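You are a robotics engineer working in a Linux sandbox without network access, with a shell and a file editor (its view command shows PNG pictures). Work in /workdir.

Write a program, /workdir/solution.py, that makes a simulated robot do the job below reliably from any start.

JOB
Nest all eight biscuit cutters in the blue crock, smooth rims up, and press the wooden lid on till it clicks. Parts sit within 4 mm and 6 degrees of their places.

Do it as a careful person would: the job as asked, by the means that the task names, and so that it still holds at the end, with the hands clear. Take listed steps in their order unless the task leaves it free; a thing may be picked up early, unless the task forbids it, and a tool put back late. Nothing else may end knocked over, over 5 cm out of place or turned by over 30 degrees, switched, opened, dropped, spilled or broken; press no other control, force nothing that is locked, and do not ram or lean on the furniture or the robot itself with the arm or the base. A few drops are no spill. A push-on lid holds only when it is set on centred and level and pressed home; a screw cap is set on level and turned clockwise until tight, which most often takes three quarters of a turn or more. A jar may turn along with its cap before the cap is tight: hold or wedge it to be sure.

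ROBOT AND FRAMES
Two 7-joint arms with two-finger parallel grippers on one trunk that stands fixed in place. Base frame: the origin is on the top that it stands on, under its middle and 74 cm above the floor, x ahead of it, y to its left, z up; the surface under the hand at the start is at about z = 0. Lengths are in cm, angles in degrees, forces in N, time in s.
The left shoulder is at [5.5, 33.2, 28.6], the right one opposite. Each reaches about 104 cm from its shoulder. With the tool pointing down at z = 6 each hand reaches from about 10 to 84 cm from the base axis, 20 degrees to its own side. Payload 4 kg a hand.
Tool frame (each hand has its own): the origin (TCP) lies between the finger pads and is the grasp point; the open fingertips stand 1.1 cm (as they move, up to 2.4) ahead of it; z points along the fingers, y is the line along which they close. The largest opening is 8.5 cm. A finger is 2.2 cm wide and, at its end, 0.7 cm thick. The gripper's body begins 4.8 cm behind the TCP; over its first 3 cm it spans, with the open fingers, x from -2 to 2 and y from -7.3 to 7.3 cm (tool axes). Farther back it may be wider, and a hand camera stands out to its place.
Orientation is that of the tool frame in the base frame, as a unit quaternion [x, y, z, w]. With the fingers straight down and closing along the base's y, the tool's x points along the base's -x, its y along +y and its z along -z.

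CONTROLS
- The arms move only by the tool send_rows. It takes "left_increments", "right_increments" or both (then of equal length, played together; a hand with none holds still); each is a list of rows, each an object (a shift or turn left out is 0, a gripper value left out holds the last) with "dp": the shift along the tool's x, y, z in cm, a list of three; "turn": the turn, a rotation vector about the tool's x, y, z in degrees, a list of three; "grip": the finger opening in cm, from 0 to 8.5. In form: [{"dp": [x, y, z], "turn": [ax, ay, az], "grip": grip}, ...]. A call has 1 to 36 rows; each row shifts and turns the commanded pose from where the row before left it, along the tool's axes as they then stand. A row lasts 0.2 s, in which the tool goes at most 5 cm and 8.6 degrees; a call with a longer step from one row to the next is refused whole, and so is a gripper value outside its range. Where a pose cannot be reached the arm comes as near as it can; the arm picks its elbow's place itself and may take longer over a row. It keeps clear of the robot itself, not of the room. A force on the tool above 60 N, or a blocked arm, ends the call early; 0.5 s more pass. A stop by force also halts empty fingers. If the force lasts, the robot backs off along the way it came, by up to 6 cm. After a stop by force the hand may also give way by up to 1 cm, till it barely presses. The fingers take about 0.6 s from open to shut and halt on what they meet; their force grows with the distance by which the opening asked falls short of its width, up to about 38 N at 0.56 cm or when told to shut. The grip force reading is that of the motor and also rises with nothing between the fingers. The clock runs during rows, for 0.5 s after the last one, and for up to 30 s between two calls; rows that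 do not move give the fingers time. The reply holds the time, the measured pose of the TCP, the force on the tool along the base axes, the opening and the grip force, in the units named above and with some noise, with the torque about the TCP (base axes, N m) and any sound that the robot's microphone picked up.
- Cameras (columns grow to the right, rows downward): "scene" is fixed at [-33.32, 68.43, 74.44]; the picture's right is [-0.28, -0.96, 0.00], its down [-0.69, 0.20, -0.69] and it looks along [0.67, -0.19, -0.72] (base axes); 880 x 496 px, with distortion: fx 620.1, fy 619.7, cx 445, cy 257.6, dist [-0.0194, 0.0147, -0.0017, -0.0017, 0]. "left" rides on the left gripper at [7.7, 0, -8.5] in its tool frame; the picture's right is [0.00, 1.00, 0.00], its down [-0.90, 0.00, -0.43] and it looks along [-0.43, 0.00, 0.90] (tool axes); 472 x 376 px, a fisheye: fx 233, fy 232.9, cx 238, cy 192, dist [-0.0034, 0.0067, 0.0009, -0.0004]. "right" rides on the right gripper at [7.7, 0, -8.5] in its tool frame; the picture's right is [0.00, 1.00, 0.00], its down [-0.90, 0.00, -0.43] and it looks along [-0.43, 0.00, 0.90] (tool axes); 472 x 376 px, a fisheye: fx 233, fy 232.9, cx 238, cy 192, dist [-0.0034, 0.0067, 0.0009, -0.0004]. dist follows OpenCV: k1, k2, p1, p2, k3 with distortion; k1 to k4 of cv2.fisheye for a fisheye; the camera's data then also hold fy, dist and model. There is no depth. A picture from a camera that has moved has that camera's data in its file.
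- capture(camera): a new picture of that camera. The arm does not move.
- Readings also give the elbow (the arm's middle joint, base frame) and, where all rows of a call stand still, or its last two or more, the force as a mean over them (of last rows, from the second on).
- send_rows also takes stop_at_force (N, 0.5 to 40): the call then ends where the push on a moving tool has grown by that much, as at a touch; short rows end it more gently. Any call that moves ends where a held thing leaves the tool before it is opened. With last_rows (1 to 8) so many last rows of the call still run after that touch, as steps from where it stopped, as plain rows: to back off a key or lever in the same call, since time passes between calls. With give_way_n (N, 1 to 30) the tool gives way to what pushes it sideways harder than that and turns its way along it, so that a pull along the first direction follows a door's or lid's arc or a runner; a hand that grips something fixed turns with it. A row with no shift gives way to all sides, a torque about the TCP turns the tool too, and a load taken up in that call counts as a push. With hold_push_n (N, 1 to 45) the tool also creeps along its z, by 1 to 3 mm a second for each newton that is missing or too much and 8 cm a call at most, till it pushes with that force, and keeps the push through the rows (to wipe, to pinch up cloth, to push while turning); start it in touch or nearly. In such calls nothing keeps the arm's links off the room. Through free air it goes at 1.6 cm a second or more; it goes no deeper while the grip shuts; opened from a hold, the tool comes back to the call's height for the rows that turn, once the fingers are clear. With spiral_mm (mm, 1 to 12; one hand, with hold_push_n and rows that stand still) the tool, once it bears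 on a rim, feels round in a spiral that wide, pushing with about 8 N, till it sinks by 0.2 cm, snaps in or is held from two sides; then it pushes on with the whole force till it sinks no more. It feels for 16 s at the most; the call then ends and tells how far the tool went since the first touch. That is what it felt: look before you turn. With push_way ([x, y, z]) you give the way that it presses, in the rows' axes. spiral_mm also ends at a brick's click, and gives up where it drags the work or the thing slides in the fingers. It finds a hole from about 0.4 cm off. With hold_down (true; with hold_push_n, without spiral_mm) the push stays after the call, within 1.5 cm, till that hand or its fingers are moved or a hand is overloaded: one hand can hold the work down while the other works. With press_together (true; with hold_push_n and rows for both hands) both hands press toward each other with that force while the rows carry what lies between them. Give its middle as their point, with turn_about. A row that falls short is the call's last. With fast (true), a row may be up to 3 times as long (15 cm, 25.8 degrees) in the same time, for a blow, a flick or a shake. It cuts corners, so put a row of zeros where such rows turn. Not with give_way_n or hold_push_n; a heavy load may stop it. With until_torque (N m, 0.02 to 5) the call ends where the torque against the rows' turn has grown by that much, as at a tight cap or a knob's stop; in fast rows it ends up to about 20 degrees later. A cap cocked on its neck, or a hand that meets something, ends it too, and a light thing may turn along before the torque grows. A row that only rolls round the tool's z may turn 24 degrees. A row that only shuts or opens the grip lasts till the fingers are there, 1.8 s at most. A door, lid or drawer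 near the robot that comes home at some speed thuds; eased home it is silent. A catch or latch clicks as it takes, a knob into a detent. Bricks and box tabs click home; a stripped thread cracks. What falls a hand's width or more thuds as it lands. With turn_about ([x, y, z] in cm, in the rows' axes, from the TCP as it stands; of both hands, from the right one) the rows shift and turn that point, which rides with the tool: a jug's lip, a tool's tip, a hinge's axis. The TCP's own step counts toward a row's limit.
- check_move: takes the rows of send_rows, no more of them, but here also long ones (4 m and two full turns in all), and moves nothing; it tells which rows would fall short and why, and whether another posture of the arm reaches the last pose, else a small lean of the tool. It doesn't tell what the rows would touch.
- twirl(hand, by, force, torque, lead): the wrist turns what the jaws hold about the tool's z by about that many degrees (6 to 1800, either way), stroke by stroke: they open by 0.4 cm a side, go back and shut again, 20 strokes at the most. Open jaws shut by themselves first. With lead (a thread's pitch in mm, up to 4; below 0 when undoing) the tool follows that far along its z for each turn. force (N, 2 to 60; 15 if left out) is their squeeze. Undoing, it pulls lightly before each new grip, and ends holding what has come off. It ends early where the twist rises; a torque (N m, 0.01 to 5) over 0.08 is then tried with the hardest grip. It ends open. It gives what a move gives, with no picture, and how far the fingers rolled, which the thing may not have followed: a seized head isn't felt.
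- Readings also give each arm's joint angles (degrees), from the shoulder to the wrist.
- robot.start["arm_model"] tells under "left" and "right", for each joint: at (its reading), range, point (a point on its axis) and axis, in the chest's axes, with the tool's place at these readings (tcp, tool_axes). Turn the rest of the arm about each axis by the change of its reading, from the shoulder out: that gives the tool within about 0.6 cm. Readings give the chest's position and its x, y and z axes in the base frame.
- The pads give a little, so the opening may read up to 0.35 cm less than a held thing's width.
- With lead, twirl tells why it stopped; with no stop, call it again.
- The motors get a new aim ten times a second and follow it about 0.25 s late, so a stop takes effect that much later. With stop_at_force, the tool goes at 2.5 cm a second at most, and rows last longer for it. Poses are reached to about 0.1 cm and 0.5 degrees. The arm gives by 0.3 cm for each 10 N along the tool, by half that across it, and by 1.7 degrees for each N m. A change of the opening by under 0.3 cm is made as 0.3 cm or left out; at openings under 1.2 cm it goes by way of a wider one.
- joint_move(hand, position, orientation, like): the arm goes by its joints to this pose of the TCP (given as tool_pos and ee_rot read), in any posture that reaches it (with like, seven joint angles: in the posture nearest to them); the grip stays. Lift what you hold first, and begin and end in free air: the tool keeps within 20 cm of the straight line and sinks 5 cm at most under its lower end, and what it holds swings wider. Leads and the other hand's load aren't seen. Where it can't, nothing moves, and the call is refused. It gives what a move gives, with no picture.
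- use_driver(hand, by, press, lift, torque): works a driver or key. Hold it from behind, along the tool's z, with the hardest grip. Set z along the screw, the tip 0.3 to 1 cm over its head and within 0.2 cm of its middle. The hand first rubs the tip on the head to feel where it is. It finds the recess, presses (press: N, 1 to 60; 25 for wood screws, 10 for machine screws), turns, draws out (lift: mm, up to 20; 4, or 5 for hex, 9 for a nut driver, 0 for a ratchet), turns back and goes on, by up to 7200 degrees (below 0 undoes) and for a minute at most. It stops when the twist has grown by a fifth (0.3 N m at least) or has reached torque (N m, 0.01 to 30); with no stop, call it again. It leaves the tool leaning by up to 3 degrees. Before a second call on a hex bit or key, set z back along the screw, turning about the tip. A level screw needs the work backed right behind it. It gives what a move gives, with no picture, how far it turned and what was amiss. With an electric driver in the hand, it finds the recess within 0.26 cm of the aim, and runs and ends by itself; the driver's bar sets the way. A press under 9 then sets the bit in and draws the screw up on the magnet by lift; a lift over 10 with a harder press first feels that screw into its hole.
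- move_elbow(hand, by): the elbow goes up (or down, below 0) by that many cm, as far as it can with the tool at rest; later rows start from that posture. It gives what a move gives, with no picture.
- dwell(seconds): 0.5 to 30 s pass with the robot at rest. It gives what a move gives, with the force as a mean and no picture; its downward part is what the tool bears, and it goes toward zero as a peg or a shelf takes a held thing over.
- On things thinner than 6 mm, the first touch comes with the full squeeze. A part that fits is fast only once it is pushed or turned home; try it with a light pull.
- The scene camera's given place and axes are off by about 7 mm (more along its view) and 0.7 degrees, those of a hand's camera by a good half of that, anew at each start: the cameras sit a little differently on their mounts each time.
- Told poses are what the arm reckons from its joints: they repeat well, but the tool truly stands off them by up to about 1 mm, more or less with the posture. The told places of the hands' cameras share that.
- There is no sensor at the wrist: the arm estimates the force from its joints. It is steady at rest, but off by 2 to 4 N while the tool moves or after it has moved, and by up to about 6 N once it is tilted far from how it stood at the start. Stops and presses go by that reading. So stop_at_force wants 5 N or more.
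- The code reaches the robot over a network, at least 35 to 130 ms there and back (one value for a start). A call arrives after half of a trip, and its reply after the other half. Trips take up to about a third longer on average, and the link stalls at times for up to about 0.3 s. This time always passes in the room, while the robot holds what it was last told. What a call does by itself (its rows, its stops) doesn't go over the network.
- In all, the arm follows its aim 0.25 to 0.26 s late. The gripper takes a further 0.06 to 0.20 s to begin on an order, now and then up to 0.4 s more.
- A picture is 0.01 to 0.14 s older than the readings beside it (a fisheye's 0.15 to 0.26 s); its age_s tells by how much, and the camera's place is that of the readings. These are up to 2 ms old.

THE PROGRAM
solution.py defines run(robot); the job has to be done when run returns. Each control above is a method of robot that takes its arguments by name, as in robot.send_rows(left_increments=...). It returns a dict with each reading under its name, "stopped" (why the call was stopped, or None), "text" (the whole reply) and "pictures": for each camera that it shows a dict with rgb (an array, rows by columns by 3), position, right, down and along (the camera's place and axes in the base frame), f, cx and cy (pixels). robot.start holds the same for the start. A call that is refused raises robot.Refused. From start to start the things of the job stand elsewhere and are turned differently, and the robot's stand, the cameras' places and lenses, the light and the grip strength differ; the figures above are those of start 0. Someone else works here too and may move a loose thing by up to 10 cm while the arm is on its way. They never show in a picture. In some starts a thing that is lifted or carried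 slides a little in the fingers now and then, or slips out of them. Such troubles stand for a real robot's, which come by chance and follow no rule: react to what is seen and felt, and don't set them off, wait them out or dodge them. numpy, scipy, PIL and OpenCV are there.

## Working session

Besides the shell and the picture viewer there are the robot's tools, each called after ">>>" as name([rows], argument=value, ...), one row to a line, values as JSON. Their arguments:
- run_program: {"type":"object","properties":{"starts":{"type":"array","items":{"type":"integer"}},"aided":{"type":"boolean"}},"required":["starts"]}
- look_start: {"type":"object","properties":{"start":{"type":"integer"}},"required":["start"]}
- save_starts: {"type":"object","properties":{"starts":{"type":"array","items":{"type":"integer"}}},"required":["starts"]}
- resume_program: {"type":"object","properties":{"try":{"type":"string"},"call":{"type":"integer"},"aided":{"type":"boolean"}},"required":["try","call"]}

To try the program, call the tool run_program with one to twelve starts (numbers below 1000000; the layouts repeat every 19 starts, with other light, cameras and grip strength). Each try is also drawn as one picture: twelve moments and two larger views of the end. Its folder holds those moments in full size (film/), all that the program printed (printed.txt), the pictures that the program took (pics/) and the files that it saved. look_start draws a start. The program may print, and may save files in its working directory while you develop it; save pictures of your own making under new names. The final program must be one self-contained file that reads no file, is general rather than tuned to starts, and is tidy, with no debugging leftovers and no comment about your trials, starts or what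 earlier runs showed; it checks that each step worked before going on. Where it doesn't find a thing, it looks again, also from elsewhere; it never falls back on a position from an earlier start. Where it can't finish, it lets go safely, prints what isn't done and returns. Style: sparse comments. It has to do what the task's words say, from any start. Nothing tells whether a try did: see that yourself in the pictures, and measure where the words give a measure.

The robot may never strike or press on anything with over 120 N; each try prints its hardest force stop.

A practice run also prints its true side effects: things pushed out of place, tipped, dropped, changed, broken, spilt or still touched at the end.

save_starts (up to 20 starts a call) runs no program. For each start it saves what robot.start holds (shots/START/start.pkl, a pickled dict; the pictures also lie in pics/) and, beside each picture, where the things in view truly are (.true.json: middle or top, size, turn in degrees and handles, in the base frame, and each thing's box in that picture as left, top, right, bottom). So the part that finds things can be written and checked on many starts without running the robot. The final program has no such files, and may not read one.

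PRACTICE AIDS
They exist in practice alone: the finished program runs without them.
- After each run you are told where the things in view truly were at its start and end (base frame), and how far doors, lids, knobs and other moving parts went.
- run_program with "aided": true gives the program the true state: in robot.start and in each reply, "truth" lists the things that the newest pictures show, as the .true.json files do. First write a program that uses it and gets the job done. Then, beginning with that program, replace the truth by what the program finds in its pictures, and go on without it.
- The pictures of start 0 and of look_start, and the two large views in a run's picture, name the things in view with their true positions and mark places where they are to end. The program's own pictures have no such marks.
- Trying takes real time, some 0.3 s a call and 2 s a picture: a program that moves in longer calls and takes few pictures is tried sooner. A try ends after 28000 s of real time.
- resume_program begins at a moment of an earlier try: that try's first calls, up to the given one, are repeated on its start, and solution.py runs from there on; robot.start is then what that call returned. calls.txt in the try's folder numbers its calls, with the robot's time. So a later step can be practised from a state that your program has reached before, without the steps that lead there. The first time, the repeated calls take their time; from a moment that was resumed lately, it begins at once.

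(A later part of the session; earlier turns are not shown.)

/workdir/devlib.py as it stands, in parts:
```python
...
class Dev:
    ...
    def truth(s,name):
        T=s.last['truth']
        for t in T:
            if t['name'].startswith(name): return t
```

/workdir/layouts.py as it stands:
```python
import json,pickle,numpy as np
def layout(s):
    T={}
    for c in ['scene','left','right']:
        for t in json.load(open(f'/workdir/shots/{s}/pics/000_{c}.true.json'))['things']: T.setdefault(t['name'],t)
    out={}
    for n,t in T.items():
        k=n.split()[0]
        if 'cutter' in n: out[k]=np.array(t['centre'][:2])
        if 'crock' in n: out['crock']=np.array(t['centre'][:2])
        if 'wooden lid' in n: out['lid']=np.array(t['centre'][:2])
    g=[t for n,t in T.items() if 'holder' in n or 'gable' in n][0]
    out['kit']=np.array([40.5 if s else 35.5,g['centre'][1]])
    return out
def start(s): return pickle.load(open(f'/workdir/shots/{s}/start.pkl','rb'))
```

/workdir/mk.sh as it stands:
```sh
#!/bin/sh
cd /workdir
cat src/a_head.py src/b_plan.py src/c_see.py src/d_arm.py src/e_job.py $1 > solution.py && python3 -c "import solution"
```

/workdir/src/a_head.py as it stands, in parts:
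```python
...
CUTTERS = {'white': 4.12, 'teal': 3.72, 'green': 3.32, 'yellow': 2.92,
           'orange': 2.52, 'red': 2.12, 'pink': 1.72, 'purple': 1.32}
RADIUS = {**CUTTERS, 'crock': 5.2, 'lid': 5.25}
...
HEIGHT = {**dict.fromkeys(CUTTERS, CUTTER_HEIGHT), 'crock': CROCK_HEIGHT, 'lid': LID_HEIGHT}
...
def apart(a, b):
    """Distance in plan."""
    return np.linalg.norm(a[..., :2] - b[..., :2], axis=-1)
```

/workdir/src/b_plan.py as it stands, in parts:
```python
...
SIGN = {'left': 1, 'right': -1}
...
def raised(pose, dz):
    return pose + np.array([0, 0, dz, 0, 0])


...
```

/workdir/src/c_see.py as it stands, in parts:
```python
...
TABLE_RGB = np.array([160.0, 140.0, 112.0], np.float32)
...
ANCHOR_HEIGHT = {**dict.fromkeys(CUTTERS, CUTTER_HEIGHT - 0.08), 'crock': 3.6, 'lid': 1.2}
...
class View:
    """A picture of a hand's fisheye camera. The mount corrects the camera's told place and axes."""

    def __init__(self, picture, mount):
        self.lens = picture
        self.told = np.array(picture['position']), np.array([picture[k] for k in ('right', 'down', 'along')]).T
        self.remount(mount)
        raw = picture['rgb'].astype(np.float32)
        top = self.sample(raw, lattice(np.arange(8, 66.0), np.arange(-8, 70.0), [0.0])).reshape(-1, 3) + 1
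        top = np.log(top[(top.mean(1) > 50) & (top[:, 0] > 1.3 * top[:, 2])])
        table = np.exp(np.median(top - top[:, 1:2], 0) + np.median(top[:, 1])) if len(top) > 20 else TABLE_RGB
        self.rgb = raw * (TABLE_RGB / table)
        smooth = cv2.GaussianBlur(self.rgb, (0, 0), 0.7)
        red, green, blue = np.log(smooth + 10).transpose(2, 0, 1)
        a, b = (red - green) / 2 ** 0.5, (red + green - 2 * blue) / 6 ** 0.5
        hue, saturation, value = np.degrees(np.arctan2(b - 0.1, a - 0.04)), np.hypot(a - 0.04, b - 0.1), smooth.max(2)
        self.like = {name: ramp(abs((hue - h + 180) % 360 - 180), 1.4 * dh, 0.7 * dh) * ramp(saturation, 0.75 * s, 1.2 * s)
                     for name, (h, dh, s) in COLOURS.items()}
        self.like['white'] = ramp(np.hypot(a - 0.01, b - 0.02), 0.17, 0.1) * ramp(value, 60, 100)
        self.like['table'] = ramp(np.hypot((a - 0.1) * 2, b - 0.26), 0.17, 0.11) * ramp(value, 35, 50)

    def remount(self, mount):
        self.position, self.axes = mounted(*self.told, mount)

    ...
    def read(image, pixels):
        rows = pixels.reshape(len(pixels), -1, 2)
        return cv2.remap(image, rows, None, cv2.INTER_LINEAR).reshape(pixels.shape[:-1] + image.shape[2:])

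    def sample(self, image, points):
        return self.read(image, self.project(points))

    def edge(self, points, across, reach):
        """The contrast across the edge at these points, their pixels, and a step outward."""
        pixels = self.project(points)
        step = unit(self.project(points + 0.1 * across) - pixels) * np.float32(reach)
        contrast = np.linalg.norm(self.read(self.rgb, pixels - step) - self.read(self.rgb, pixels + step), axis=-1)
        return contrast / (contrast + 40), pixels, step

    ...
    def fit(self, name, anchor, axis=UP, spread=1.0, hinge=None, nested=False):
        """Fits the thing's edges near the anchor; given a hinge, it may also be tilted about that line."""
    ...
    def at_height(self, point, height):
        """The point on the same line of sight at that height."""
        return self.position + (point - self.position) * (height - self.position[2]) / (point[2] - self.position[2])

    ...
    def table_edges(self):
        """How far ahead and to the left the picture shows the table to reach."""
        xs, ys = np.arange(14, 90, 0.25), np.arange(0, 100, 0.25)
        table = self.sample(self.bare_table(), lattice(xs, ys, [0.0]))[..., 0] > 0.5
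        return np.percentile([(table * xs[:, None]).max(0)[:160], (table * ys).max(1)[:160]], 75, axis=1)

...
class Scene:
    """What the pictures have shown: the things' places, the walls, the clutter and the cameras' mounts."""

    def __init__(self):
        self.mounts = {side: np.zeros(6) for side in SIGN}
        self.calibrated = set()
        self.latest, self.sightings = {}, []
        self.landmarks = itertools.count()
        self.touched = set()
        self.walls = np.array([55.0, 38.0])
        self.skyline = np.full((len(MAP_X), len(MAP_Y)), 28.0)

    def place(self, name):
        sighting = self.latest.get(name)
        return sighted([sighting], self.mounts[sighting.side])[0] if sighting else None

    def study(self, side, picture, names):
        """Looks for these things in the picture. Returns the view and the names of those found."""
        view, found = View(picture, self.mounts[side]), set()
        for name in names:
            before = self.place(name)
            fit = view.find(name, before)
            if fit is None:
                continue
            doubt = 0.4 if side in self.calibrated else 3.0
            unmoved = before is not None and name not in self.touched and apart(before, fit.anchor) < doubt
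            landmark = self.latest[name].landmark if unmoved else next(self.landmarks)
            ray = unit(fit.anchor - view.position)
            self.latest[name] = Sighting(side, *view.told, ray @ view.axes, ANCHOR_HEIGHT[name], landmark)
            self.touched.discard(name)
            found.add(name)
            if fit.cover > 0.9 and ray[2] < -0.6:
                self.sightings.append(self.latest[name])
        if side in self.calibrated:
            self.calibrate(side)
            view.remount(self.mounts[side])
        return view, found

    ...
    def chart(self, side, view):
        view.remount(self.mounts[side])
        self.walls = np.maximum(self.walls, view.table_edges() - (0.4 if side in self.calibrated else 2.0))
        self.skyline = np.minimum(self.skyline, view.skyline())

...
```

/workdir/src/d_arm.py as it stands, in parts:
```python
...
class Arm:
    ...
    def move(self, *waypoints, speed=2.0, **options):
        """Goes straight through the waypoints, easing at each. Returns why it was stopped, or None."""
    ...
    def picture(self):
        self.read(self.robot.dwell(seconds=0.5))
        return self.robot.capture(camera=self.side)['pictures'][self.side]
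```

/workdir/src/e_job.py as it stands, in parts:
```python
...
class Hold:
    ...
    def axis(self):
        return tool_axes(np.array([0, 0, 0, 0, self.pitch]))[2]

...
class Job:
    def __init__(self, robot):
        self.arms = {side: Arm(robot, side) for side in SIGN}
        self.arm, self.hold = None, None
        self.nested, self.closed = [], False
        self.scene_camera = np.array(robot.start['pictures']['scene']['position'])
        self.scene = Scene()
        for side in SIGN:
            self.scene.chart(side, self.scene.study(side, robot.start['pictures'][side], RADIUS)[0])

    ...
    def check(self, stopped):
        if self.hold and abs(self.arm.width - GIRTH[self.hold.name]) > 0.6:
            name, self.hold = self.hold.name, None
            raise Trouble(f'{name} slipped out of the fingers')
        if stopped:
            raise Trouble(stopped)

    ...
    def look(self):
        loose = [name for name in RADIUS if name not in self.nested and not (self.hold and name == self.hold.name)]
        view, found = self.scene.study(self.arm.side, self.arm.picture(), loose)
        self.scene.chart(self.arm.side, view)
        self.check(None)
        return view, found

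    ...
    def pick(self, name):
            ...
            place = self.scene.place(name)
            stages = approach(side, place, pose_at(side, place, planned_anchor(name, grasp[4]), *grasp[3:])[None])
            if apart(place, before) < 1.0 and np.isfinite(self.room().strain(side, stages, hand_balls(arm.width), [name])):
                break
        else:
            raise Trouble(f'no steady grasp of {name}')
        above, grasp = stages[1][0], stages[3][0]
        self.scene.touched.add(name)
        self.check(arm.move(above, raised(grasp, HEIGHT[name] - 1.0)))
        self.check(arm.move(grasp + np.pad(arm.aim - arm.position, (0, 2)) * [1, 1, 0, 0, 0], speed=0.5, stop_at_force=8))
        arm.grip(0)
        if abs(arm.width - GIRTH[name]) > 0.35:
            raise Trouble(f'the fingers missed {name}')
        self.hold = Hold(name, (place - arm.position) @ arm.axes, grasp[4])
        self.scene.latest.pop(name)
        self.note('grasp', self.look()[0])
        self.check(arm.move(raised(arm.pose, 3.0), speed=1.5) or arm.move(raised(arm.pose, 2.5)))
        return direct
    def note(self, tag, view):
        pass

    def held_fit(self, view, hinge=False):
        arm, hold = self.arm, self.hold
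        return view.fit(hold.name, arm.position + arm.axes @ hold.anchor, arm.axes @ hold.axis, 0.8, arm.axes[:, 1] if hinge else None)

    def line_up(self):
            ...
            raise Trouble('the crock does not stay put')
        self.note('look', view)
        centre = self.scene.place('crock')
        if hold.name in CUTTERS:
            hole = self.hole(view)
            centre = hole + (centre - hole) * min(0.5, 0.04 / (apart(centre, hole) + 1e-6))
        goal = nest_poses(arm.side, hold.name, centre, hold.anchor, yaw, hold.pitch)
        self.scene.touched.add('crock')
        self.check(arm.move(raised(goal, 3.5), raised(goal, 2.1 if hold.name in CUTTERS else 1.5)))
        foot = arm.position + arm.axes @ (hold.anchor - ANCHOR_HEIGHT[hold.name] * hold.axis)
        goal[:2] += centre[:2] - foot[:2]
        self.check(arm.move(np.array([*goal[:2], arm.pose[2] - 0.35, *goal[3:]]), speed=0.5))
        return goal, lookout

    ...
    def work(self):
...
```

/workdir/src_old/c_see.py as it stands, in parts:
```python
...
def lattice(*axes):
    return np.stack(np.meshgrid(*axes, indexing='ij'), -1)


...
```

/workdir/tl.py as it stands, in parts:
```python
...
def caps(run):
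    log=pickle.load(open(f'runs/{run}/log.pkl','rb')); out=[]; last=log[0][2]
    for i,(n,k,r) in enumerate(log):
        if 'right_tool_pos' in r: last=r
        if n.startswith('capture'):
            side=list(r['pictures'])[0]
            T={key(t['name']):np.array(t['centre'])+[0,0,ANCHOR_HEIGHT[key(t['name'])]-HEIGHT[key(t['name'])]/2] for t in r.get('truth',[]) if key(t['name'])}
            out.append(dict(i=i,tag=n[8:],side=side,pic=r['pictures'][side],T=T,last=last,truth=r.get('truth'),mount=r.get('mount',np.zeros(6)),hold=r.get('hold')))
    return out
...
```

```bash
cd /workdir && python3 - <<'EOF'
import re
s=open('src/c_see.py').read()
old=s[s.index("    def __init__(self, picture, mount):"):s.index("        smooth = cv2.GaussianBlur")]
new='''    def __init__(self, picture, mount, gain=1.0):
        self.lens = picture
        self.told = np.array(picture['position']), np.array([picture[k] for k in ('right', 'down', 'along')]).T
        self.remount(mount)
        self.rgb = picture['rgb'].astype(np.float32) * gain
'''
s=s.replace(old,new)
s=s.replace('''    def edge(self, points, across, reach):''','''    def balance(self):
        """The gains that give the table, the commonest colour ahead of the robot, its standard colour."""
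        top = self.sample(self.rgb, lattice(np.arange(12, 56.0), np.arange(-8, 40.0), [0.0])).reshape(-1, 3)
        top = np.log(top[top.min(1) > 25])
        tint = top - top[:, 1:2]
        alike = np.linalg.norm(tint[:, None] - tint, axis=-1) < 0.06
        table = alike[alike.sum(1).argmax()]
        return TABLE_RGB / np.exp(np.median(tint[table], 0) + np.median(top[table, 1]))

    def edge(self, points, across, reach):''')
s=s.replace('''    def __init__(self):
        self.mounts = {side: np.zeros(6) for side in SIGN}
''','''    def __init__(self, pictures):
        self.mounts = {side: np.zeros(6) for side in SIGN}
        self.gains = {side: View(pictures[side], self.mounts[side]).balance() for side in SIGN}
''')
s=s.replace("View(picture, self.mounts[side]), set()","View(picture, self.mounts[side], self.gains[side]), set()")
s=s.replace('''        self.walls = np.maximum(self.walls, view.table_edges() - (0.4 if side in self.calibrated else 2.0))
''','''        if view.position[2] > 22:
            self.walls = np.maximum(self.walls, view.table_edges() - (0.6 if side in self.calibrated else 2.0))
''')
open('src/c_see.py','w').write(s)
s=open('src/e_job.py').read()
s=s.replace("self.scene = Scene()","self.scene = Scene(robot.start['pictures'])")
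s=s.replace('''        self.check(arm.move(above, raised(grasp, HEIGHT[name] - 1.0)))
''','''        self.check(arm.move(above))
        self.note('above', self.look()[0])
        self.check(arm.move(raised(grasp, HEIGHT[name] - 1.0), speed=0.5, stop_at_force=8))
''')
s=s.replace('''        self.check(arm.move(raised(goal, 3.5), raised(goal, 2.1 if hold.name in CUTTERS else 1.5)))
''','''        self.check(arm.move(raised(goal, 3.5)))
        self.note('over', self.look()[0])
        self.check(arm.move(raised(goal, 2.1 if hold.name in CUTTERS else 1.5)))
''')
open('src/e_job.py','w').write(s)
EOF
cat > dev_log.py <<'EOF'

import pickle,time,sys,traceback,builtins
np.set_printoptions(precision=2,suppress=True,linewidth=220)
def _key(n): return 'crock' if 'crock' in n else 'lid' if 'wooden lid' in n else n.split()[0] if 'cutter' in n else n
def L(*a):
    builtins.print(*a,file=REC.f,flush=True)
def print(*a):
    L('>>>',*a); builtins.print(len(REC.log)-1,*a)
class Rec:
    def __init__(s,robot):
        s.f=open('dev.txt','w'); s.r=robot; s.start=robot.start; s.Refused=robot.Refused; s.log=[('start',{},robot.start)]; s.truth={}; s.upd(robot.start); s.t=time.process_time(); s.last=None
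    def upd(s,res):
        s.fresh=set()
        for t in res.get('truth',[]):
            k=_key(t['name']); o=s.truth.get(k); s.truth[k]=t; s.fresh.add(k)
    def __getattr__(s,name):
        f=getattr(s.r,name)
        def g(**kw):
            fr=sys._getframe(1); st=[]
            while fr and fr.f_code.co_name!='work':
                st.append(fr.f_code.co_name); fr=fr.f_back
            tag='/'.join(x for x in st[::-1] if x not in('step','send','picture','g','wrapped'))
            cpu=time.process_time()-s.t
            try: res=f(**kw)
            except s.Refused as e:
                print('REFUSED',name,tag,e); raise
            s.upd(res); s.t=time.process_time()
            a=JOB.arms[kw.get('hand') or kw.get('camera') or ('left' if 'left_increments' in kw else 'right' if 'right_increments' in kw else JOB.arm.side)]
            H=JOB.hold
            s.log.append((name+':'+tag,kw,{**res,'mount':JOB.scene.mounts[a.side].copy(),'gain':JOB.scene.gains[a.side],'hold':H and dict(vars(H)),'nested':list(JOB.nested)}))
            if name not in('capture','dwell'):
                h=a.side; p=np.array(res[h+'_tool_pos']); R=Rotation.from_quat(res[h+'_ee_rot']).as_matrix(); ex=''
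                if H and H.name in s.fresh:
                    t=s.truth[H.name]; ex=f"| {H.name} {(np.array(t['centre'])-p)@R-(H.anchor-(ANCHOR_HEIGHT[H.name]-HEIGHT[H.name]/2)*H.axis)} t{t['tilt']}"
                L(f'{len(s.log)-1:3d} {res["clock"]:6.1f} {h[0]} {tag:28s}',p,'ph %.0f'%np.degrees(np.arctan2(R[2,0],-R[2,2])),np.array(res[h+'_joint angles']).round().astype(int),'w',res[h+'_width'],'F',res[h+'_wrist_force'],ex,res.get('heard',''),(res['stopped'] or '')[:110],'cpu %.1f'%cpu if cpu>2 else '')
            return res
        return g
    def save(s): pickle.dump(s.log,open('log.pkl','wb'))
def tr(n):
    t=REC.truth.get(n)
    return None if t is None else np.array(t['centre'])
_study=Scene.study
def wrapped(self,side,picture,names,*a,**k):
    view,found=_study(self,side,picture,names,*a,**k)
    L('      see',len(REC.log)-1,self.mounts[side],self.walls,' '.join(f'{n}{(self.place(n)-tr(n))[:2] if tr(n) is not None else self.place(n)[:2].round(1)}' for n in found))
    return view,found
Scene.study=wrapped
def _note(self,tag,view):
    a,h=self.arm,self.hold; out=[]
    if not h: return
    for hinge in(False,True):
        f=self.held_fit(view,hinge); ax=f.axis@a.axes
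        out.append(f'{(f.anchor-a.position)@a.axes-h.anchor} {np.degrees(np.arctan2(ax[0],-ax[2]))-h.pitch:.1f} s{f.score:.2f}')
    t=tr(h.name)
    L('      HELD',tag,h.name,h.anchor,*out,'true',None if t is None else (t+[0,0,ANCHOR_HEIGHT[h.name]-HEIGHT[h.name]/2]-a.position)@a.axes-h.anchor,REC.truth.get(h.name,{}).get('tilt'))
Job.note=_note
_in=Job.in_nest
def _in_nest(self,view,name):
    f=_in(self,view,name); c=self.scene.place('crock'); g=view.fit(name,np.array([*c[:2],4.12]),spread=0.6,nested=True)
    L('      NEST',name,f is not None,(view.at_height(g.anchor,4.12)-c)[:2],'z %.2f s %.2f c %.2f'%(g.anchor[2],g.score,g.cover),'true',None if tr(name) is None else tr(name)-tr('crock'))
    return f
Job.in_nest=_in_nest
def run(robot):
    global REC,JOB
    REC=Rec(robot)
    try:
        JOB=Job(REC); JOB.work()
    finally: REC.save()
EOF
sed -i "s/mount=r.get('mount',np.zeros(6)),/mount=r.get('mount',np.zeros(6)),gain=r.get('gain',1.0),nested=r.get('nested'),/" tl.py
cat > t12.py <<'EOF'
from tl import *
from layouts import start,layout
for s in range(19):
    st=start(s); sc=Scene(st['pictures']); L=layout(s)
    for side in SIGN: sc.chart(side,sc.study(side,st['pictures'][side],RADIUS)[0])
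    print(s,sc.gains['left'],sc.gains['right'],sc.gains['left'].dtype,sc.walls,L['kit'][1]+64.8,[n for n in RADIUS if sc.place(n) is None],[n for n in sc.latest if apart(sc.place(n),L[n])>2.5])
EOF
python3 t12.py; ./mk.sh dev_log.py
```

```text
0 [0.95 1.03 1.09] [0.91 0.95 1.01] float32 [62.38 78.75] 81.0 ['crock'] []
1 [0.92 0.91 0.94] [0.98 1.01 1.11] float32 [71.5 48.5] 51.0 ['white'] []
2 [1.05 1.   1.02] [1.06 1.1  1.21] float32 [72.5  53.75] 56.0 [] []
3 [1.23 1.31 1.34] [1.09 1.16 1.19] float32 [72.75 44.25] 46.0 [] []
4 [0.91 0.91 0.96] [0.93 1.   1.09] float32 [73.   45.25] 46.0 [] []
5 [1.08 1.05 1.02] [1.22 1.21 1.22] float32 [71.5  43.75] 46.0 [] []
6 [0.85 0.89 0.94] [0.74 0.75 0.8 ] float32 [73.25 44.25] 46.0 [] []
7 [1.07 1.05 1.04] [1.3  1.31 1.33] float32 [72.75 44.  ] 46.0 [] []
8 [1.02 1.03 1.05] [1.06 1.11 1.15] float32 [72.75 54.5 ] 56.0 [] []
9 [1.04 1.13 1.27] [1.04 1.11 1.21] float32 [73.25 44.75] 46.0 ['white'] []
10 [0.83 0.87 0.92] [0.81 0.88 0.95] float32 [72. 49.] 51.0 [] []
11 [0.88 0.94 0.99] [0.98 1.02 1.06] float32 [73.25 44.  ] 46.0 [] []
12 [0.99 1.05 1.11] [1.08 1.13 1.23] float32 [72.5 43.5] 46.0 [] []
13 [0.85 0.91 1.01] [1.2  1.26 1.39] float32 [72.   65.25] 66.0 [] []
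14 [0.96 0.96 0.94] [1.18 1.21 1.2 ] float32 [72.25 44.  ] 46.0 [] []
15 [0.84 0.94 1.06] [0.96 0.99 1.08] float32 [72.5 74. ] 76.0 ['crock'] []
16 [1.07 1.15 1.24] [1.09 1.12 1.21] float32 [71.5  44.75] 46.0 [] []
17 [0.8  0.82 0.86] [1.1  1.11 1.15] float32 [71.5 44. ] 46.0 [] []
18 [0.84 0.88 0.9 ] [1.01 0.98 1.03] float32 [72.5 74.5] 76.0 ['white', 'teal', 'yellow'] []
```

>>> run_program(starts=[19,34,27,32,37,29], aided=true)

```text
start 19: the program ran to its end; ended at 365 s after 263 calls; force stops 0; side effects: none; picture: runs/008_start19/film.png
truly, at the start (base frame, cm): stoneware crock middle [35.1, 54.3, 2.2], turned 81.0 degrees; white biscuit cutter middle [49.0, 60.2, 1.6], turned 137.0 degrees; teal biscuit cutter middle [31.7, 70.2, 1.6], turned 90.0 degrees; green biscuit cutter middle [7.3, 42.8, 1.6], turned -176.0 degrees; yellow biscuit cutter middle [22.3, 64.1, 1.6], turned 107.0 degrees; orange biscuit cutter middle [22.2, 40.5, 1.6], turned 141.0 degrees; red biscuit cutter middle [7.1, 67.3, 1.6], turned 140.0 degrees; pink biscuit cutter middle [49.8, 40.0, 1.6], turned -14.0 degrees; purple biscuit cutter middle [25.3, 32.9, 1.6], turned -165.0 degrees; wooden lid middle [39.2, 33.3, 1.8], turned 161.0 degrees; gingerbread back gable middle [41.2, 16.2, 5.2], turned -90.0 degrees; gingerbread door gable middle [37.4, 16.2, 5.2], turned -90.0 degrees; gingerbread leaflet middle [58.4, -6.0, 13.3], turned -90.0 degrees; gingerbread side wall middle [33.6, 16.2, 3.6], turned -90.0 degrees; gingerbread side wall middle [29.8, 16.2, 3.6], turned -90.0 degrees; wall biscuit holder middle [35.5, 16.2, 0.9], turned -90.0 degrees
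truly, at the end (base frame, cm): stoneware crock middle [35.0, 54.4, 2.2], turned 81.0 degrees; wooden lid middle [35.0, 54.4, 5.4], turned 161.0 degrees; orange lollipop middle [29.8, -25.2, 3.4], turned -90.0 degrees; garden biscuit holder middle [35.5, -28.2, 1.2], turned -90.0 degrees; gingerbread roof panel middle [22.0, -28.2, 1.1], turned 0.0 degrees; gingerbread door gable middle [37.4, 16.2, 5.2], turned -90.0 degrees; gingerbread side wall middle [33.6, 16.2, 3.6], turned -90.0 degrees; gingerbread back gable middle [41.2, 16.2, 5.2], turned -90.0 degrees; gingerbread side wall middle [29.8, 16.2, 3.6], turned -90.0 degrees; slate platter middle [32.0, -6.0, 1.2], turned -90.0 degrees; wall biscuit holder middle [35.5, 16.2, 0.9], turned -90.0 degrees; striped candy stick middle [19.0, -6.0, 1.2], turned 0.0 degrees; stick rest middle [19.0, -6.0, 0.6], turned -90.0 degrees; gingerbread roof panel middle [22.0, 16.2, 1.1], turned 0.0 degrees; gingerbread leaflet middle [58.4, -6.0, 13.3], turned -90.0 degrees

start 34: the program ran to its end; ended at 750 s after 494 calls; force stops 0; side effects: none; picture: runs/008_start34/film.png
truly, at the start (base frame, cm): stoneware crock middle [10.0, 64.4, 2.2], turned -28.0 degrees; white biscuit cutter middle [51.7, 57.4, 1.6], turned 108.0 degrees; teal biscuit cutter middle [37.2, 54.4, 1.6], turned 29.0 degrees; green biscuit cutter middle [54.3, 43.2, 1.6], turned 22.0 degrees; yellow biscuit cutter middle [22.6, 62.4, 1.6], turned -159.0 degrees; orange biscuit cutter middle [20.4, 39.0, 1.6], turned 32.0 degrees; red biscuit cutter middle [31.9, 30.8, 1.6], turned 68.0 degrees; pink biscuit cutter middle [40.8, 64.2, 1.6], turned -72.0 degrees; purple biscuit cutter middle [33.5, 41.2,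 1.6], turned 152.0 degrees; wooden lid middle [53.7, 29.8, 1.8], turned 101.0 degrees; gingerbread door gable middle [42.4, 11.2, 5.2], turned -90.0 degrees; gingerbread side wall middle [38.6, 11.2, 3.6], turned -90.0 degrees; gingerbread side wall middle [34.8, 11.2, 3.6], turned -90.0 degrees; gingerbread back gable middle [46.2, 11.2, 5.2], turned -90.0 degrees; wall biscuit holder middle [40.5, 11.2, 0.9], turned -90.0 degrees; slate platter middle [37.0, -11.0, 1.2], turned -90.0 degrees
truly, at the end (base frame, cm): stoneware crock middle [10.0, 64.4, 2.2], turned -28.0 degrees; white biscuit cutter middle [51.7, 57.4, 1.6], turned 108.0 degrees; teal biscuit cutter middle [37.2, 54.4, 1.6], turned 29.0 degrees; green biscuit cutter middle [54.3, 43.2, 1.6], turned 22.0 degrees; yellow biscuit cutter middle [22.6, 62.4, 1.6], turned -159.0 degrees; orange biscuit cutter middle [20.4, 39.0, 1.6], turned 32.0 degrees; red biscuit cutter middle [31.9, 30.8, 1.6], turned 68.0 degrees; pink biscuit cutter middle [40.8, 64.2, 1.6], turned -72.0 degrees; purple biscuit cutter middle [33.5, 41.2, 1.6], turned 152.0 degrees; wooden lid middle [53.7, 29.8, 1.8], turned 101.0 degrees; gingerbread side wall middle [34.8, 11.2, 3.6], turned -90.0 degrees; gingerbread roof panel middle [27.0, 11.2, 1.1], turned 0.0 degrees; gingerbread side wall middle [38.6, 11.2, 3.6], turned -90.0 degrees; gingerbread door gable middle [42.4, 11.2, 5.2], turned -90.0 degrees; wall biscuit holder middle [40.5, 11.2, 0.9], turned -90.0 degrees; gingerbread back gable middle [46.2, 11.2, 5.2], turned -90.0 degrees
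25 Trouble: no place to look from
43 Trouble: no place to look from
61 Trouble: no place to look from
73 Trouble: no place to look from
91 Trouble: no place to look from
109 Trouble: no place to look from
121 Trouble: no place to look from
139 Trouble: no place to look from
157 Trouble: no place to look from
169 Trouble: no place to look from
187 Trouble: no place to look from
205 Trouble: no place to look from
217 Trouble: no place to look from
235 Trouble: no place to look from
253 Trouble: no place to look from
265 Trouble: no place to look from
283 Trouble: no place to look from
301 Trouble: no place to look from
313 Trouble: no place to look from
331 Trouble: no place to look from
349 Trouble: no place to look from
361 Trouble: no place to look from
379 Trouble: no place to look from
397 Trouble: no place to look from
409 Trouble: no place to look from
427 Trouble: no place to look from
445 Trouble: no place to look from
457 Trouble: no place to look from
475 Trouble: no place to look from
493 Trouble: no place to look from

start 27: the program ran to its end; ended at 448 s after 305 calls; force stops 0; side effects: none; picture: runs/008_start27/film.png
truly, at the start (base frame, cm): stoneware crock middle [35.5, 21.8, 2.2], turned -106.0 degrees; white biscuit cutter middle [51.9, 29.7, 1.6], turned -163.0 degrees; teal biscuit cutter middle [47.3, 42.1, 1.6], turned 62.0 degrees; green biscuit cutter middle [24.9, 5.4, 1.6], turned 39.0 degrees; yellow biscuit cutter middle [30.3, 35.0, 1.6], turned -40.0 degrees; orange biscuit cutter middle [39.4, 10.6, 1.6], turned -92.0 degrees; red biscuit cutter middle [31.1, 44.6, 1.6], turned 126.0 degrees; pink biscuit cutter middle [37.2, 52.0, 1.6], turned -175.0 degrees; purple biscuit cutter middle [22.5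, 39.9, 1.6], turned 89.0 degrees; wooden lid middle [49.5, 16.5, 1.8], turned 177.0 degrees; gingerbread door gable middle [42.4, -8.8, 5.2], turned -90.0 degrees; gingerbread side wall middle [38.6, -8.8, 3.6], turned -90.0 degrees; gingerbread side wall middle [34.8, -8.8, 3.6], turned -90.0 degrees; gingerbread back gable middle [46.2, -8.8, 5.2], turned -90.0 degrees; wall biscuit holder middle [40.5, -8.8, 0.9], turned -90.0 degrees; gingerbread roof panel middle [27.0, -8.8, 1.1], turned 0.0 degrees
truly, at the end (base frame, cm): stoneware crock middle [35.6, 21.8, 2.2], turned -106.0 degrees; white biscuit cutter middle [35.6, 21.8, 2.6], turned -171.0 degrees; teal biscuit cutter middle [35.5, 21.7, 2.6], turned 31.0 degrees; green biscuit cutter middle [35.5, 21.8, 2.6], turned 38.0 degrees; yellow biscuit cutter middle [35.6, 21.7, 2.6], turned -39.0 degrees; orange biscuit cutter middle [35.5, 21.7, 2.6], turned -90.0 degrees; red biscuit cutter middle [35.6, 21.7, 2.6], turned 142.0 degrees; pink biscuit cutter middle [35.5, 21.8, 2.6], turned 125.0 degrees; purple biscuit cutter middle [35.5, 21.7, 2.6], turned 104.0 degrees; wooden lid middle [35.6, 21.8, 5.4], turned 177.0 degrees; gingerbread side wall middle [34.8, -8.8, 3.6], turned -90.0 degrees; gingerbread side wall middle [38.6, -8.8, 3.6], turned -90.0 degrees; gingerbread door gable middle [42.4, -8.8, 5.2], turned -90.0 degrees; gingerbread back gable middle [46.2, -8.8, 5.2], turned -90.0 degrees; wall biscuit holder middle [40.5, -8.8, 0.9], turned -90.0 degrees; gingerbread roof panel middle [27.0, -8.8, 1.1], turned 0.0 degrees
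241 Trouble: the fingers missed purple

start 32: the program ran to its end; ended at 441 s after 311 calls; force stops 0; side effects: none; picture: runs/008_start32/film.png
truly, at the start (base frame, cm): stoneware crock middle [33.7, 41.5, 2.2], turned -93.0 degrees; white biscuit cutter middle [52.4, 39.1, 1.6], turned 38.0 degrees; teal biscuit cutter middle [42.8, 56.2, 1.6], turned 107.0 degrees; green biscuit cutter middle [35.4, 14.4, 1.6], turned -56.0 degrees; yellow biscuit cutter middle [24.9, 52.7, 1.6], turned 102.0 degrees; orange biscuit cutter middle [30.6, 30.4, 1.6], turned -178.0 degrees; red biscuit cutter middle [18.6, 39.7, 1.6], turned 109.0 degrees; pink biscuit cutter middle [11.7, 47.2, 1.6], turned 63.0 degrees; purple biscuit cutter middle [25.2, 13.4, 1.6], turned 6.0 degrees; wooden lid middle [50.0, 17.4, 1.8], turned 0.0 degrees; gingerbread door gable middle [42.4, 1.2, 5.2], turned -90.0 degrees; gingerbread side wall middle [38.6, 1.2, 3.6], turned -90.0 degrees; gingerbread side wall middle [34.8, 1.2, 3.6], turned -90.0 degrees; gingerbread back gable middle [46.2, 1.2, 5.2], turned -90.0 degrees; wall biscuit holder middle [40.5, 1.2, 0.9], turned -90.0 degrees; gingerbread roof panel middle [27.0, 1.2, 1.1], turned 0.0 degrees
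truly, at the end (base frame, cm): stoneware crock middle [33.7, 41.6, 2.2], turned -93.0 degrees; wooden lid middle [33.7, 41.6, 5.4], turned -20.0 degrees; orange lollipop middle [34.8, -40.2, 3.4], turned -90.0 degrees; striped candy stick middle [24.0, -21.0, 1.2], turned 0.0 degrees; slate platter middle [37.0, -21.0, 1.2], turned -90.0 degrees; stick rest middle [24.0, -21.0, 0.6], turned -90.0 degrees; gingerbread roof panel middle [27.0, -43.2, 1.1], turned 0.0 degrees; garden biscuit holder middle [40.5, -43.2, 1.2], turned -90.0 degrees; gingerbread side wall middle [34.8, 1.2, 3.6], turned -90.0 degrees; gingerbread side wall middle [38.6, 1.2, 3.6], turned -90.0 degrees; gingerbread door gable middle [42.4, 1.2, 5.2], turned -90.0 degrees; gingerbread leaflet middle [63.4, -21.0, 13.3], turned -90.0 degrees; gingerbread back gable middle [46.2, 1.2, 5.2], turned -90.0 degrees; wall biscuit holder middle [40.5, 1.2, 0.9], turned -90.0 degrees; gingerbread roof panel middle [27.0, 1.2, 1.1], turned 0.0 degrees
179 Trouble: red slipped out of the fingers
194 Trouble: the fingers missed red

start 37: the program ran to its end; ended at 350 s after 263 calls; force stops 0; side effects: none; picture: runs/008_start37/film.png
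truly, at the start (base frame, cm): stoneware crock middle [37.6, 39.5, 2.2], turned -180.0 degrees; white biscuit cutter middle [56.5, 47.4, 1.6], turned 111.0 degrees; teal biscuit cutter middle [33.1, 57.4, 1.6], turned -15.0 degrees; green biscuit cutter middle [31.7, 27.0, 1.6], turned -102.0 degrees; yellow biscuit cutter middle [15.2, 56.6, 1.6], turned 50.0 degrees; orange biscuit cutter middle [27.0, 44.0, 1.6], turned 171.0 degrees; red biscuit cutter middle [43.3, 57.9, 1.6], turned -140.0 degrees; pink biscuit cutter middle [20.9, 30.5, 1.6], turned 137.0 degrees; purple biscuit cutter middle [48.0, 42.2, 1.6], turned -107.0 degrees; wooden lid middle [53.5, 30.8, 1.8], turned 122.0 degrees; gingerbread door gable middle [42.4, 11.2, 5.2], turned -90.0 degrees; gingerbread side wall middle [38.6, 11.2, 3.6], turned -90.0 degrees; gingerbread side wall middle [34.8, 11.2, 3.6], turned -90.0 degrees; gingerbread back gable middle [46.2, 11.2, 5.2], turned -90.0 degrees; wall biscuit holder middle [40.5, 11.2, 0.9], turned -90.0 degrees; slate platter middle [37.0, -11.0, 1.2], turned -90.0 degrees
truly, at the end (base frame, cm): stoneware crock middle [37.5, 39.2, 2.2], turned -180.0 degrees; wooden lid middle [37.5, 39.2, 5.4], turned 122.0 degrees; gingerbread door gable middle [42.4, 11.2, 5.2], turned -90.0 degrees; gingerbread side wall middle [38.6, 11.2, 3.6], turned -90.0 degrees; gingerbread side wall middle [34.8, 11.2, 3.6], turned -90.0 degrees; gingerbread back gable middle [46.2, 11.2, 5.2], turned -90.0 degrees; wall biscuit holder middle [40.5, 11.2, 0.9], turned -90.0 degrees; orange lollipop middle [34.8, -30.2, 3.4], turned -90.0 degrees; gingerbread roof panel middle [27.0, 11.2, 1.1], turned 0.0 degrees; gingerbread roof panel middle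 [27.0, -33.2, 1.1], turned 0.0 degrees; garden biscuit holder middle [40.5, -33.2, 1.2], turned -90.0 degrees; striped candy stick middle [24.0, -11.0, 1.2], turned 0.0 degrees; slate platter middle [37.0, -11.0, 1.2], turned -90.0 degrees; stick rest middle [24.0, -11.0, 0.6], turned -90.0 degrees

start 29: the program ran to its end; ended at 197 s after 126 calls; force stops 0; side effects: none; picture: runs/008_start29/film.png
truly, at the start (base frame, cm): stoneware crock middle [20.6, 35.6, 2.2], turned -1.0 degrees; white biscuit cutter middle [45.1, 23.5, 1.6], turned -102.0 degrees; teal biscuit cutter middle [43.0, 37.7, 1.6], turned 89.0 degrees; green biscuit cutter middle [39.3, 9.6, 1.6], turned 52.0 degrees; yellow biscuit cutter middle [24.3, 18.9, 1.6], turned -127.0 degrees; orange biscuit cutter middle [27.2, -2.4, 1.6], turned 42.0 degrees; red biscuit cutter middle [33.7, 21.2, 1.6], turned 88.0 degrees; pink biscuit cutter middle [18.5, 7.3, 1.6], turned -178.0 degrees; purple biscuit cutter middle [28.4, 27.0, 1.6], turned 113.0 degrees; wooden lid middle [52.0, 3.9, 1.8], turned -170.0 degrees; gingerbread door gable middle [42.4, -13.8, 5.2], turned -90.0 degrees; gingerbread back gable middle [46.2, -13.8, 5.2], turned -90.0 degrees; gingerbread side wall middle [38.6, -13.8, 3.6], turned -90.0 degrees; gingerbread side wall middle [34.8, -13.8, 3.6], turned -90.0 degrees; wall biscuit holder middle [40.5, -13.8, 0.9], turned -90.0 degrees; gingerbread roof panel middle [27.0, -13.8, 1.1], turned 0.0 degrees
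truly, at the end (base frame, cm): stoneware crock middle [20.6, 35.6, 2.2], turned -1.0 degrees; white biscuit cutter middle [20.7, 35.6, 2.6], turned 19.0 degrees; teal biscuit cutter middle [20.8, 35.6, 2.6], turned 111.0 degrees; green biscuit cutter middle [20.9, 35.7, 2.6], turned 53.0 degrees; yellow biscuit cutter middle [20.9, 35.6, 2.6], turned -127.0 degrees; orange biscuit cutter middle [27.2, -2.4, 1.6], turned 42.0 degrees; red biscuit cutter middle [33.7, 21.2, 1.6], turned 88.0 degrees; pink biscuit cutter middle [18.5, 7.3, 1.6], turned -178.0 degrees; purple biscuit cutter middle [28.4, 27.0, 1.6], turned 113.0 degrees; wooden lid middle [52.0, 3.9, 1.8], turned -170.0 degrees
125 Trouble: neither hand can get at orange
125 Trouble: neither hand can get at orange
125 Trouble: neither hand can get at orange
125 Trouble: neither hand can get at orange
125 Trouble: neither hand can get at orange
125 Trouble: neither hand can get at orange
125 Trouble: neither hand can get at orange
125 Trouble: neither hand can get at orange
125 Trouble: neither hand can get at orange
125 Trouble: neither hand can get at orange
125 Trouble: neither hand can get at orange
125 Trouble: neither hand can get at orange
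125 Trouble: neither hand can get at orange
125 Trouble: neither hand can get at orange
125 Trouble: neither hand can get at orange
125 Trouble: neither hand can get at orange
125 Trouble: neither hand can get at orange
125 Trouble: neither hand can get at orange
125 Trouble: neither hand can get at orange
125 Trouble: neither hand can get at orange
125 Trouble: neither hand can get at orange
125 Trouble: neither hand can get at orange
125 Trouble: neither hand can get at orange
125 Trouble: neither hand can get at orange
125 Trouble: neither hand can get at orange
125 Trouble: neither hand can get at orange
```

```bash
cd /workdir && sed -n '/^165 /,/^215 /p' runs/008_start32/dev.txt | cut -c1-230; echo; head -n 32 runs/008_start34/dev.txt | cut -c1-250; echo; tail -n 12 runs/008_start29/dev.txt | cut -c1-250; head -n 14 runs/008_start29/dev.txt | grep see | cut -c1-300
```

```text
      see 0 [0. 0. 0. 0. 0. 0.] [55. 38.] lid[ 0.47 -0.59] white[ 0.61 -0.5 ] yellow[ 0.59 -0.33] pink[ 0.64 -0.44] red[ 0.53 -0.51] green[ 0.59 -0.55]
      see 0 [0. 0. 0. 0. 0. 0.] [76.31 73.5 ] lid[-0.26 -0.27] orange[ 0.  -0.8] purple[-0.22 -0.66] red[-0.09 -0.43] green[-0.3  -0.47]
  1    2.6 l pick/use/grip                [42.83 45.77 30.73] ph 0 [  11   13   39   94   -8   76 -151] w 3.01 F [0.3, 0.0, 0.1]    
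  2   11.0 l pick/use/travel/swing        [39.97 32.98 65.97] ph 33 [  2  -8   2  54   0 100   0] w 3.01 F [3.0, -0.3, -0.9]    
  3   11.8 r pick/use/survey/grip         [37.62  0.8  30.13] ph 0 [ 46  22  -1  80   0  78 133] w 8.51 F [0.4, 0.3, -0.4]    
  4   13.6 r pick/use/survey/look_over/travel/swing [40.98 12.63 28.94] ph -5 [ 55  34   1  62   3  79 143] w 8.51 F [-0.7, -2.0, -1.6]    
  5   15.5 r pick/use/survey/look_over/travel/swing [32.75 27.54 16.91] ph -0 [ 66  56   0  41   0  82 120] w 8.51 F [1.4, -1.6, -1.3]    
      see 7 [0. 0. 0. 0. 0. 0.] [76.31 73.5 ] lid[-0.19 -0.09] orange[-0.   -0.35] purple[-0.27 -0.35] teal[-0.3  -0.51] red[-0.01 -0.15] green[-0.26 -0.26]
  8   23.9 r pick/use/survey/look_over/travel/swing [30.72 28.51 22.03] ph 0 [68 56  2 33 -2 91  1] w 8.51 F [0.8, 0.3, -0.9]    
      see 10 [0. 0. 0. 0. 0. 0.] [76.31 73.5 ] lid[-0.37  0.2 ] orange[ 0.04 -0.02] purple[-0.22 -0.01] red[-0.04  0.13]
 11   32.2 r pick/use/survey/look_over/travel/swing [26.73 32.5  16.97] ph -0 [  73   62    3   28   -3   89 -119] w 8.51 F [-0.8, -1.7, -0.1]    
      see 13 [0. 0. 0. 0. 0. 0.] [76.31 73.5 ] orange[ 0.2  -0.04] purple[ 0.04 -0.13] teal[-0.07 -0.27] pink[-0.21 -0.38] red[0.16 0.06] green[-0.34 -0.1 ]
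 14   40.8 r pick/search/look_over/travel/swing [18.02 18.15 20.01] ph 0 [75 34 -2 79  2 66 -1] w 8.51 F [-0.7, -1.6, -1.7]    
      see 16 [ 0.13  0.33 -0.26  0.39 -0.08  0.35] [76.31 75.15] lid[ 0.07 -0.05] red[0.06 0.03]
 17   45.5 r pick/search/look_over/travel/swing [23.02 29.13 19.94] ph 0 [74 52 -2 44  1 84 45] w 8.51 F [2.1, -1.9, -1.7]    
      see 19 [ 0.14  0.31 -0.26  0.35 -0.08  0.31] [76.31 75.15] lid[ 0.06 -0.  ] orange[-0.03  0.  ] purple[ 0.   -0.01] teal[ 0.   -0.06] red[ 0.03 -0.02] green[ 0.11 -0.03]
 20   48.5 r pick/search/look_over/travel/swing [39.16 18.12 20.05] ph 0 [57 46  0 57  0 77 46] w 8.51 F [-0.5, 0.5, -1.5]    
      see 22 [ 0.14  0.31 -0.24  0.35 -0.07  0.32] [76.31 75.15] lid[-0.   -0.02] red[0.03 0.02]
 23   53.2 r pick/search/look_over/travel/swing [29.16 29.18 19.96] ph -0 [70 56  1 36 -1 88  0] w 8.51 F [1.1, -0.8, 0.1]    
      see 25 [ 0.14  0.31 -0.24  0.35 -0.06  0.31] [76.31 75.15] lid[ 0.03 -0.03] orange[0.02 0.05] purple[-0.01  0.07] red[0.06 0.01]
>>> Trouble: no place to look from
 26   57.8 r pick/search/look_over/travel/swing [39.17 18.16 20.  ] ph 0 [56 46 -3 57  2 77 44] w 8.51 F [-0.7, -0.1, -1.2]    
      see 28 [ 0.14  0.31 -0.23  0.36 -0.06  0.31] [76.31 75.15] lid[-0.02 -0.01] red[0.05 0.02]
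 29   62.4 r pick/search/look_over/travel/swing [17.95 18.16 19.97] ph 0 [76 34 -1 79  1 66 -1] w 8.51 F [2.1, 0.3, -0.3]    
      see 31 [ 0.14  0.31 -0.23  0.36 -0.06  0.31] [76.31 75.15] lid[-0.04 -0.06] red[0.05 0.01]
 32   66.7 r pick/search/look_over/travel/swing [29.26 29.13 19.99] ph 0 [70 56  1 36 -1 88  0] w 8.51 F [1.3, 0.9, -0.7]    
      see 34 [ 0.14  0.31 -0.23  0.36 -0.06  0.31] [76.31 75.15] lid[ 0.01 -0.04] orange[0.02 0.02] purple[-0.02  0.05] red[ 0.07 -0.01]
 35   71.2 r pick/search/look_over/travel/swing [22.94 29.16 19.99] ph -0 [74 52 -2 44  1 84 44] w 8.51 F [-0.2, -2.5, -0.6]    
      see 37 [ 0.14  0.32 -0.24  0.36 -0.07  0.3 ] [76.31 75.15] lid[0.04 0.01] orange[-0.01  0.02] purple[-0.01  0.  ] teal[-0.01 -0.05] red[0.02 0.02] green[ 0.07 -0.03]
 38   75.8 r pick/search/look_over/travel/swing [50.31 18.15 19.95] ph 0 [49 59  1 29 -1 91  0] w 8.51 F [-0.7, -0.6, -0.6]    
      see 40 [ 0.16  0.33 -0.26  0.37 -0.11  0.29] [76.31 75.15] lid[ 0.01 -0.02] orange[ 0.1  -0.03] purple[ 0.04 -0.06] teal[ 0.1  -0.33] red[0.07 0.03]
 41   78.7 r pick/search/look_over/travel/swing [40.32 24.12 20.  ] ph -0 [59 57 -1 34  1 89  0] w 8.51 F [1.6, -0.2, 0.4]    

>>> Trouble: neither hand can get at orange
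>>> Trouble: neither hand can get at orange
>>> Trouble: neither hand can get at orange
>>> Trouble: neither hand can get at orange
>>> Trouble: neither hand can get at orange
>>> Trouble: neither hand can get at orange
>>> Trouble: neither hand can get at orange
>>> Trouble: neither hand can get at orange
>>> Trouble: neither hand can get at orange
>>> Trouble: neither hand can get at orange
>>> Trouble: neither hand can get at orange
126  196.8 r move                         [22.58 28.87 18.13] ph 0 [74 52 -2 48  2 80 29] w 6.62 F [-1.1, 1.5, -1.6]    cpu 6.3
      see 0 [0. 0. 0. 0. 0. 0.] [55. 38.] red[0.05 0.33] purple[0.13 0.13] crock[0.13 0.43] pink[0.37 0.51] white[-0.1   0.44] lid[-0.23  0.67] green[-0.04  0.66] yellow[0.25 0.48]
      see 0 [0. 0. 0. 0. 0. 0.] [71.5 49. ] red[ 0.43 -0.24] purple[ 0.46 -0.34] crock[ 0.82 -0.48] white[ 0.29 -0.29] lid[ 0.25 -0.23] green[ 0.3  -0.16] teal[ 0.43 -0.5 ] orange[ 0.41 -0.01] yellow[ 0.63 -0.18]
      see 7 [0. 0. 0. 0. 0. 0.] [72.25 49.  ] red[ 0.31 -0.23] purple[ 0.36 -0.13] crock[ 0.46 -0.16] pink[0.32 0.  ] white[ 0.2  -0.21] lid[ 0.07 -0.28] green[ 0.1  -0.07] teal[ 0.17 -0.37] orange[0.14 0.19] yellow[ 0.35 -0.02]
      see 10 [0. 0. 0. 0. 0. 0.] [72.25 49.  ] red[-0.24 -0.15] purple[-0.23 -0.25] crock[-0.05 -0.13] pink[-0.05  0.1 ] white[-0.32 -0.23] lid[-0.46 -0.1 ] green[-0.33 -0.03] orange[-0.32  0.12] yellow[-0.09 -0.08]
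      see 13 [0. 0. 0. 0. 0. 0.] [72.25 49.  ] red[0.   0.17] purple[0.11 0.15] crock[0.21 0.1 ] pink[0.05 0.31] white[-0.11  0.13] green[-0.12  0.25] teal[ 0.01 -0.06] orange[-0.1   0.47] yellow[0.13 0.22]
```

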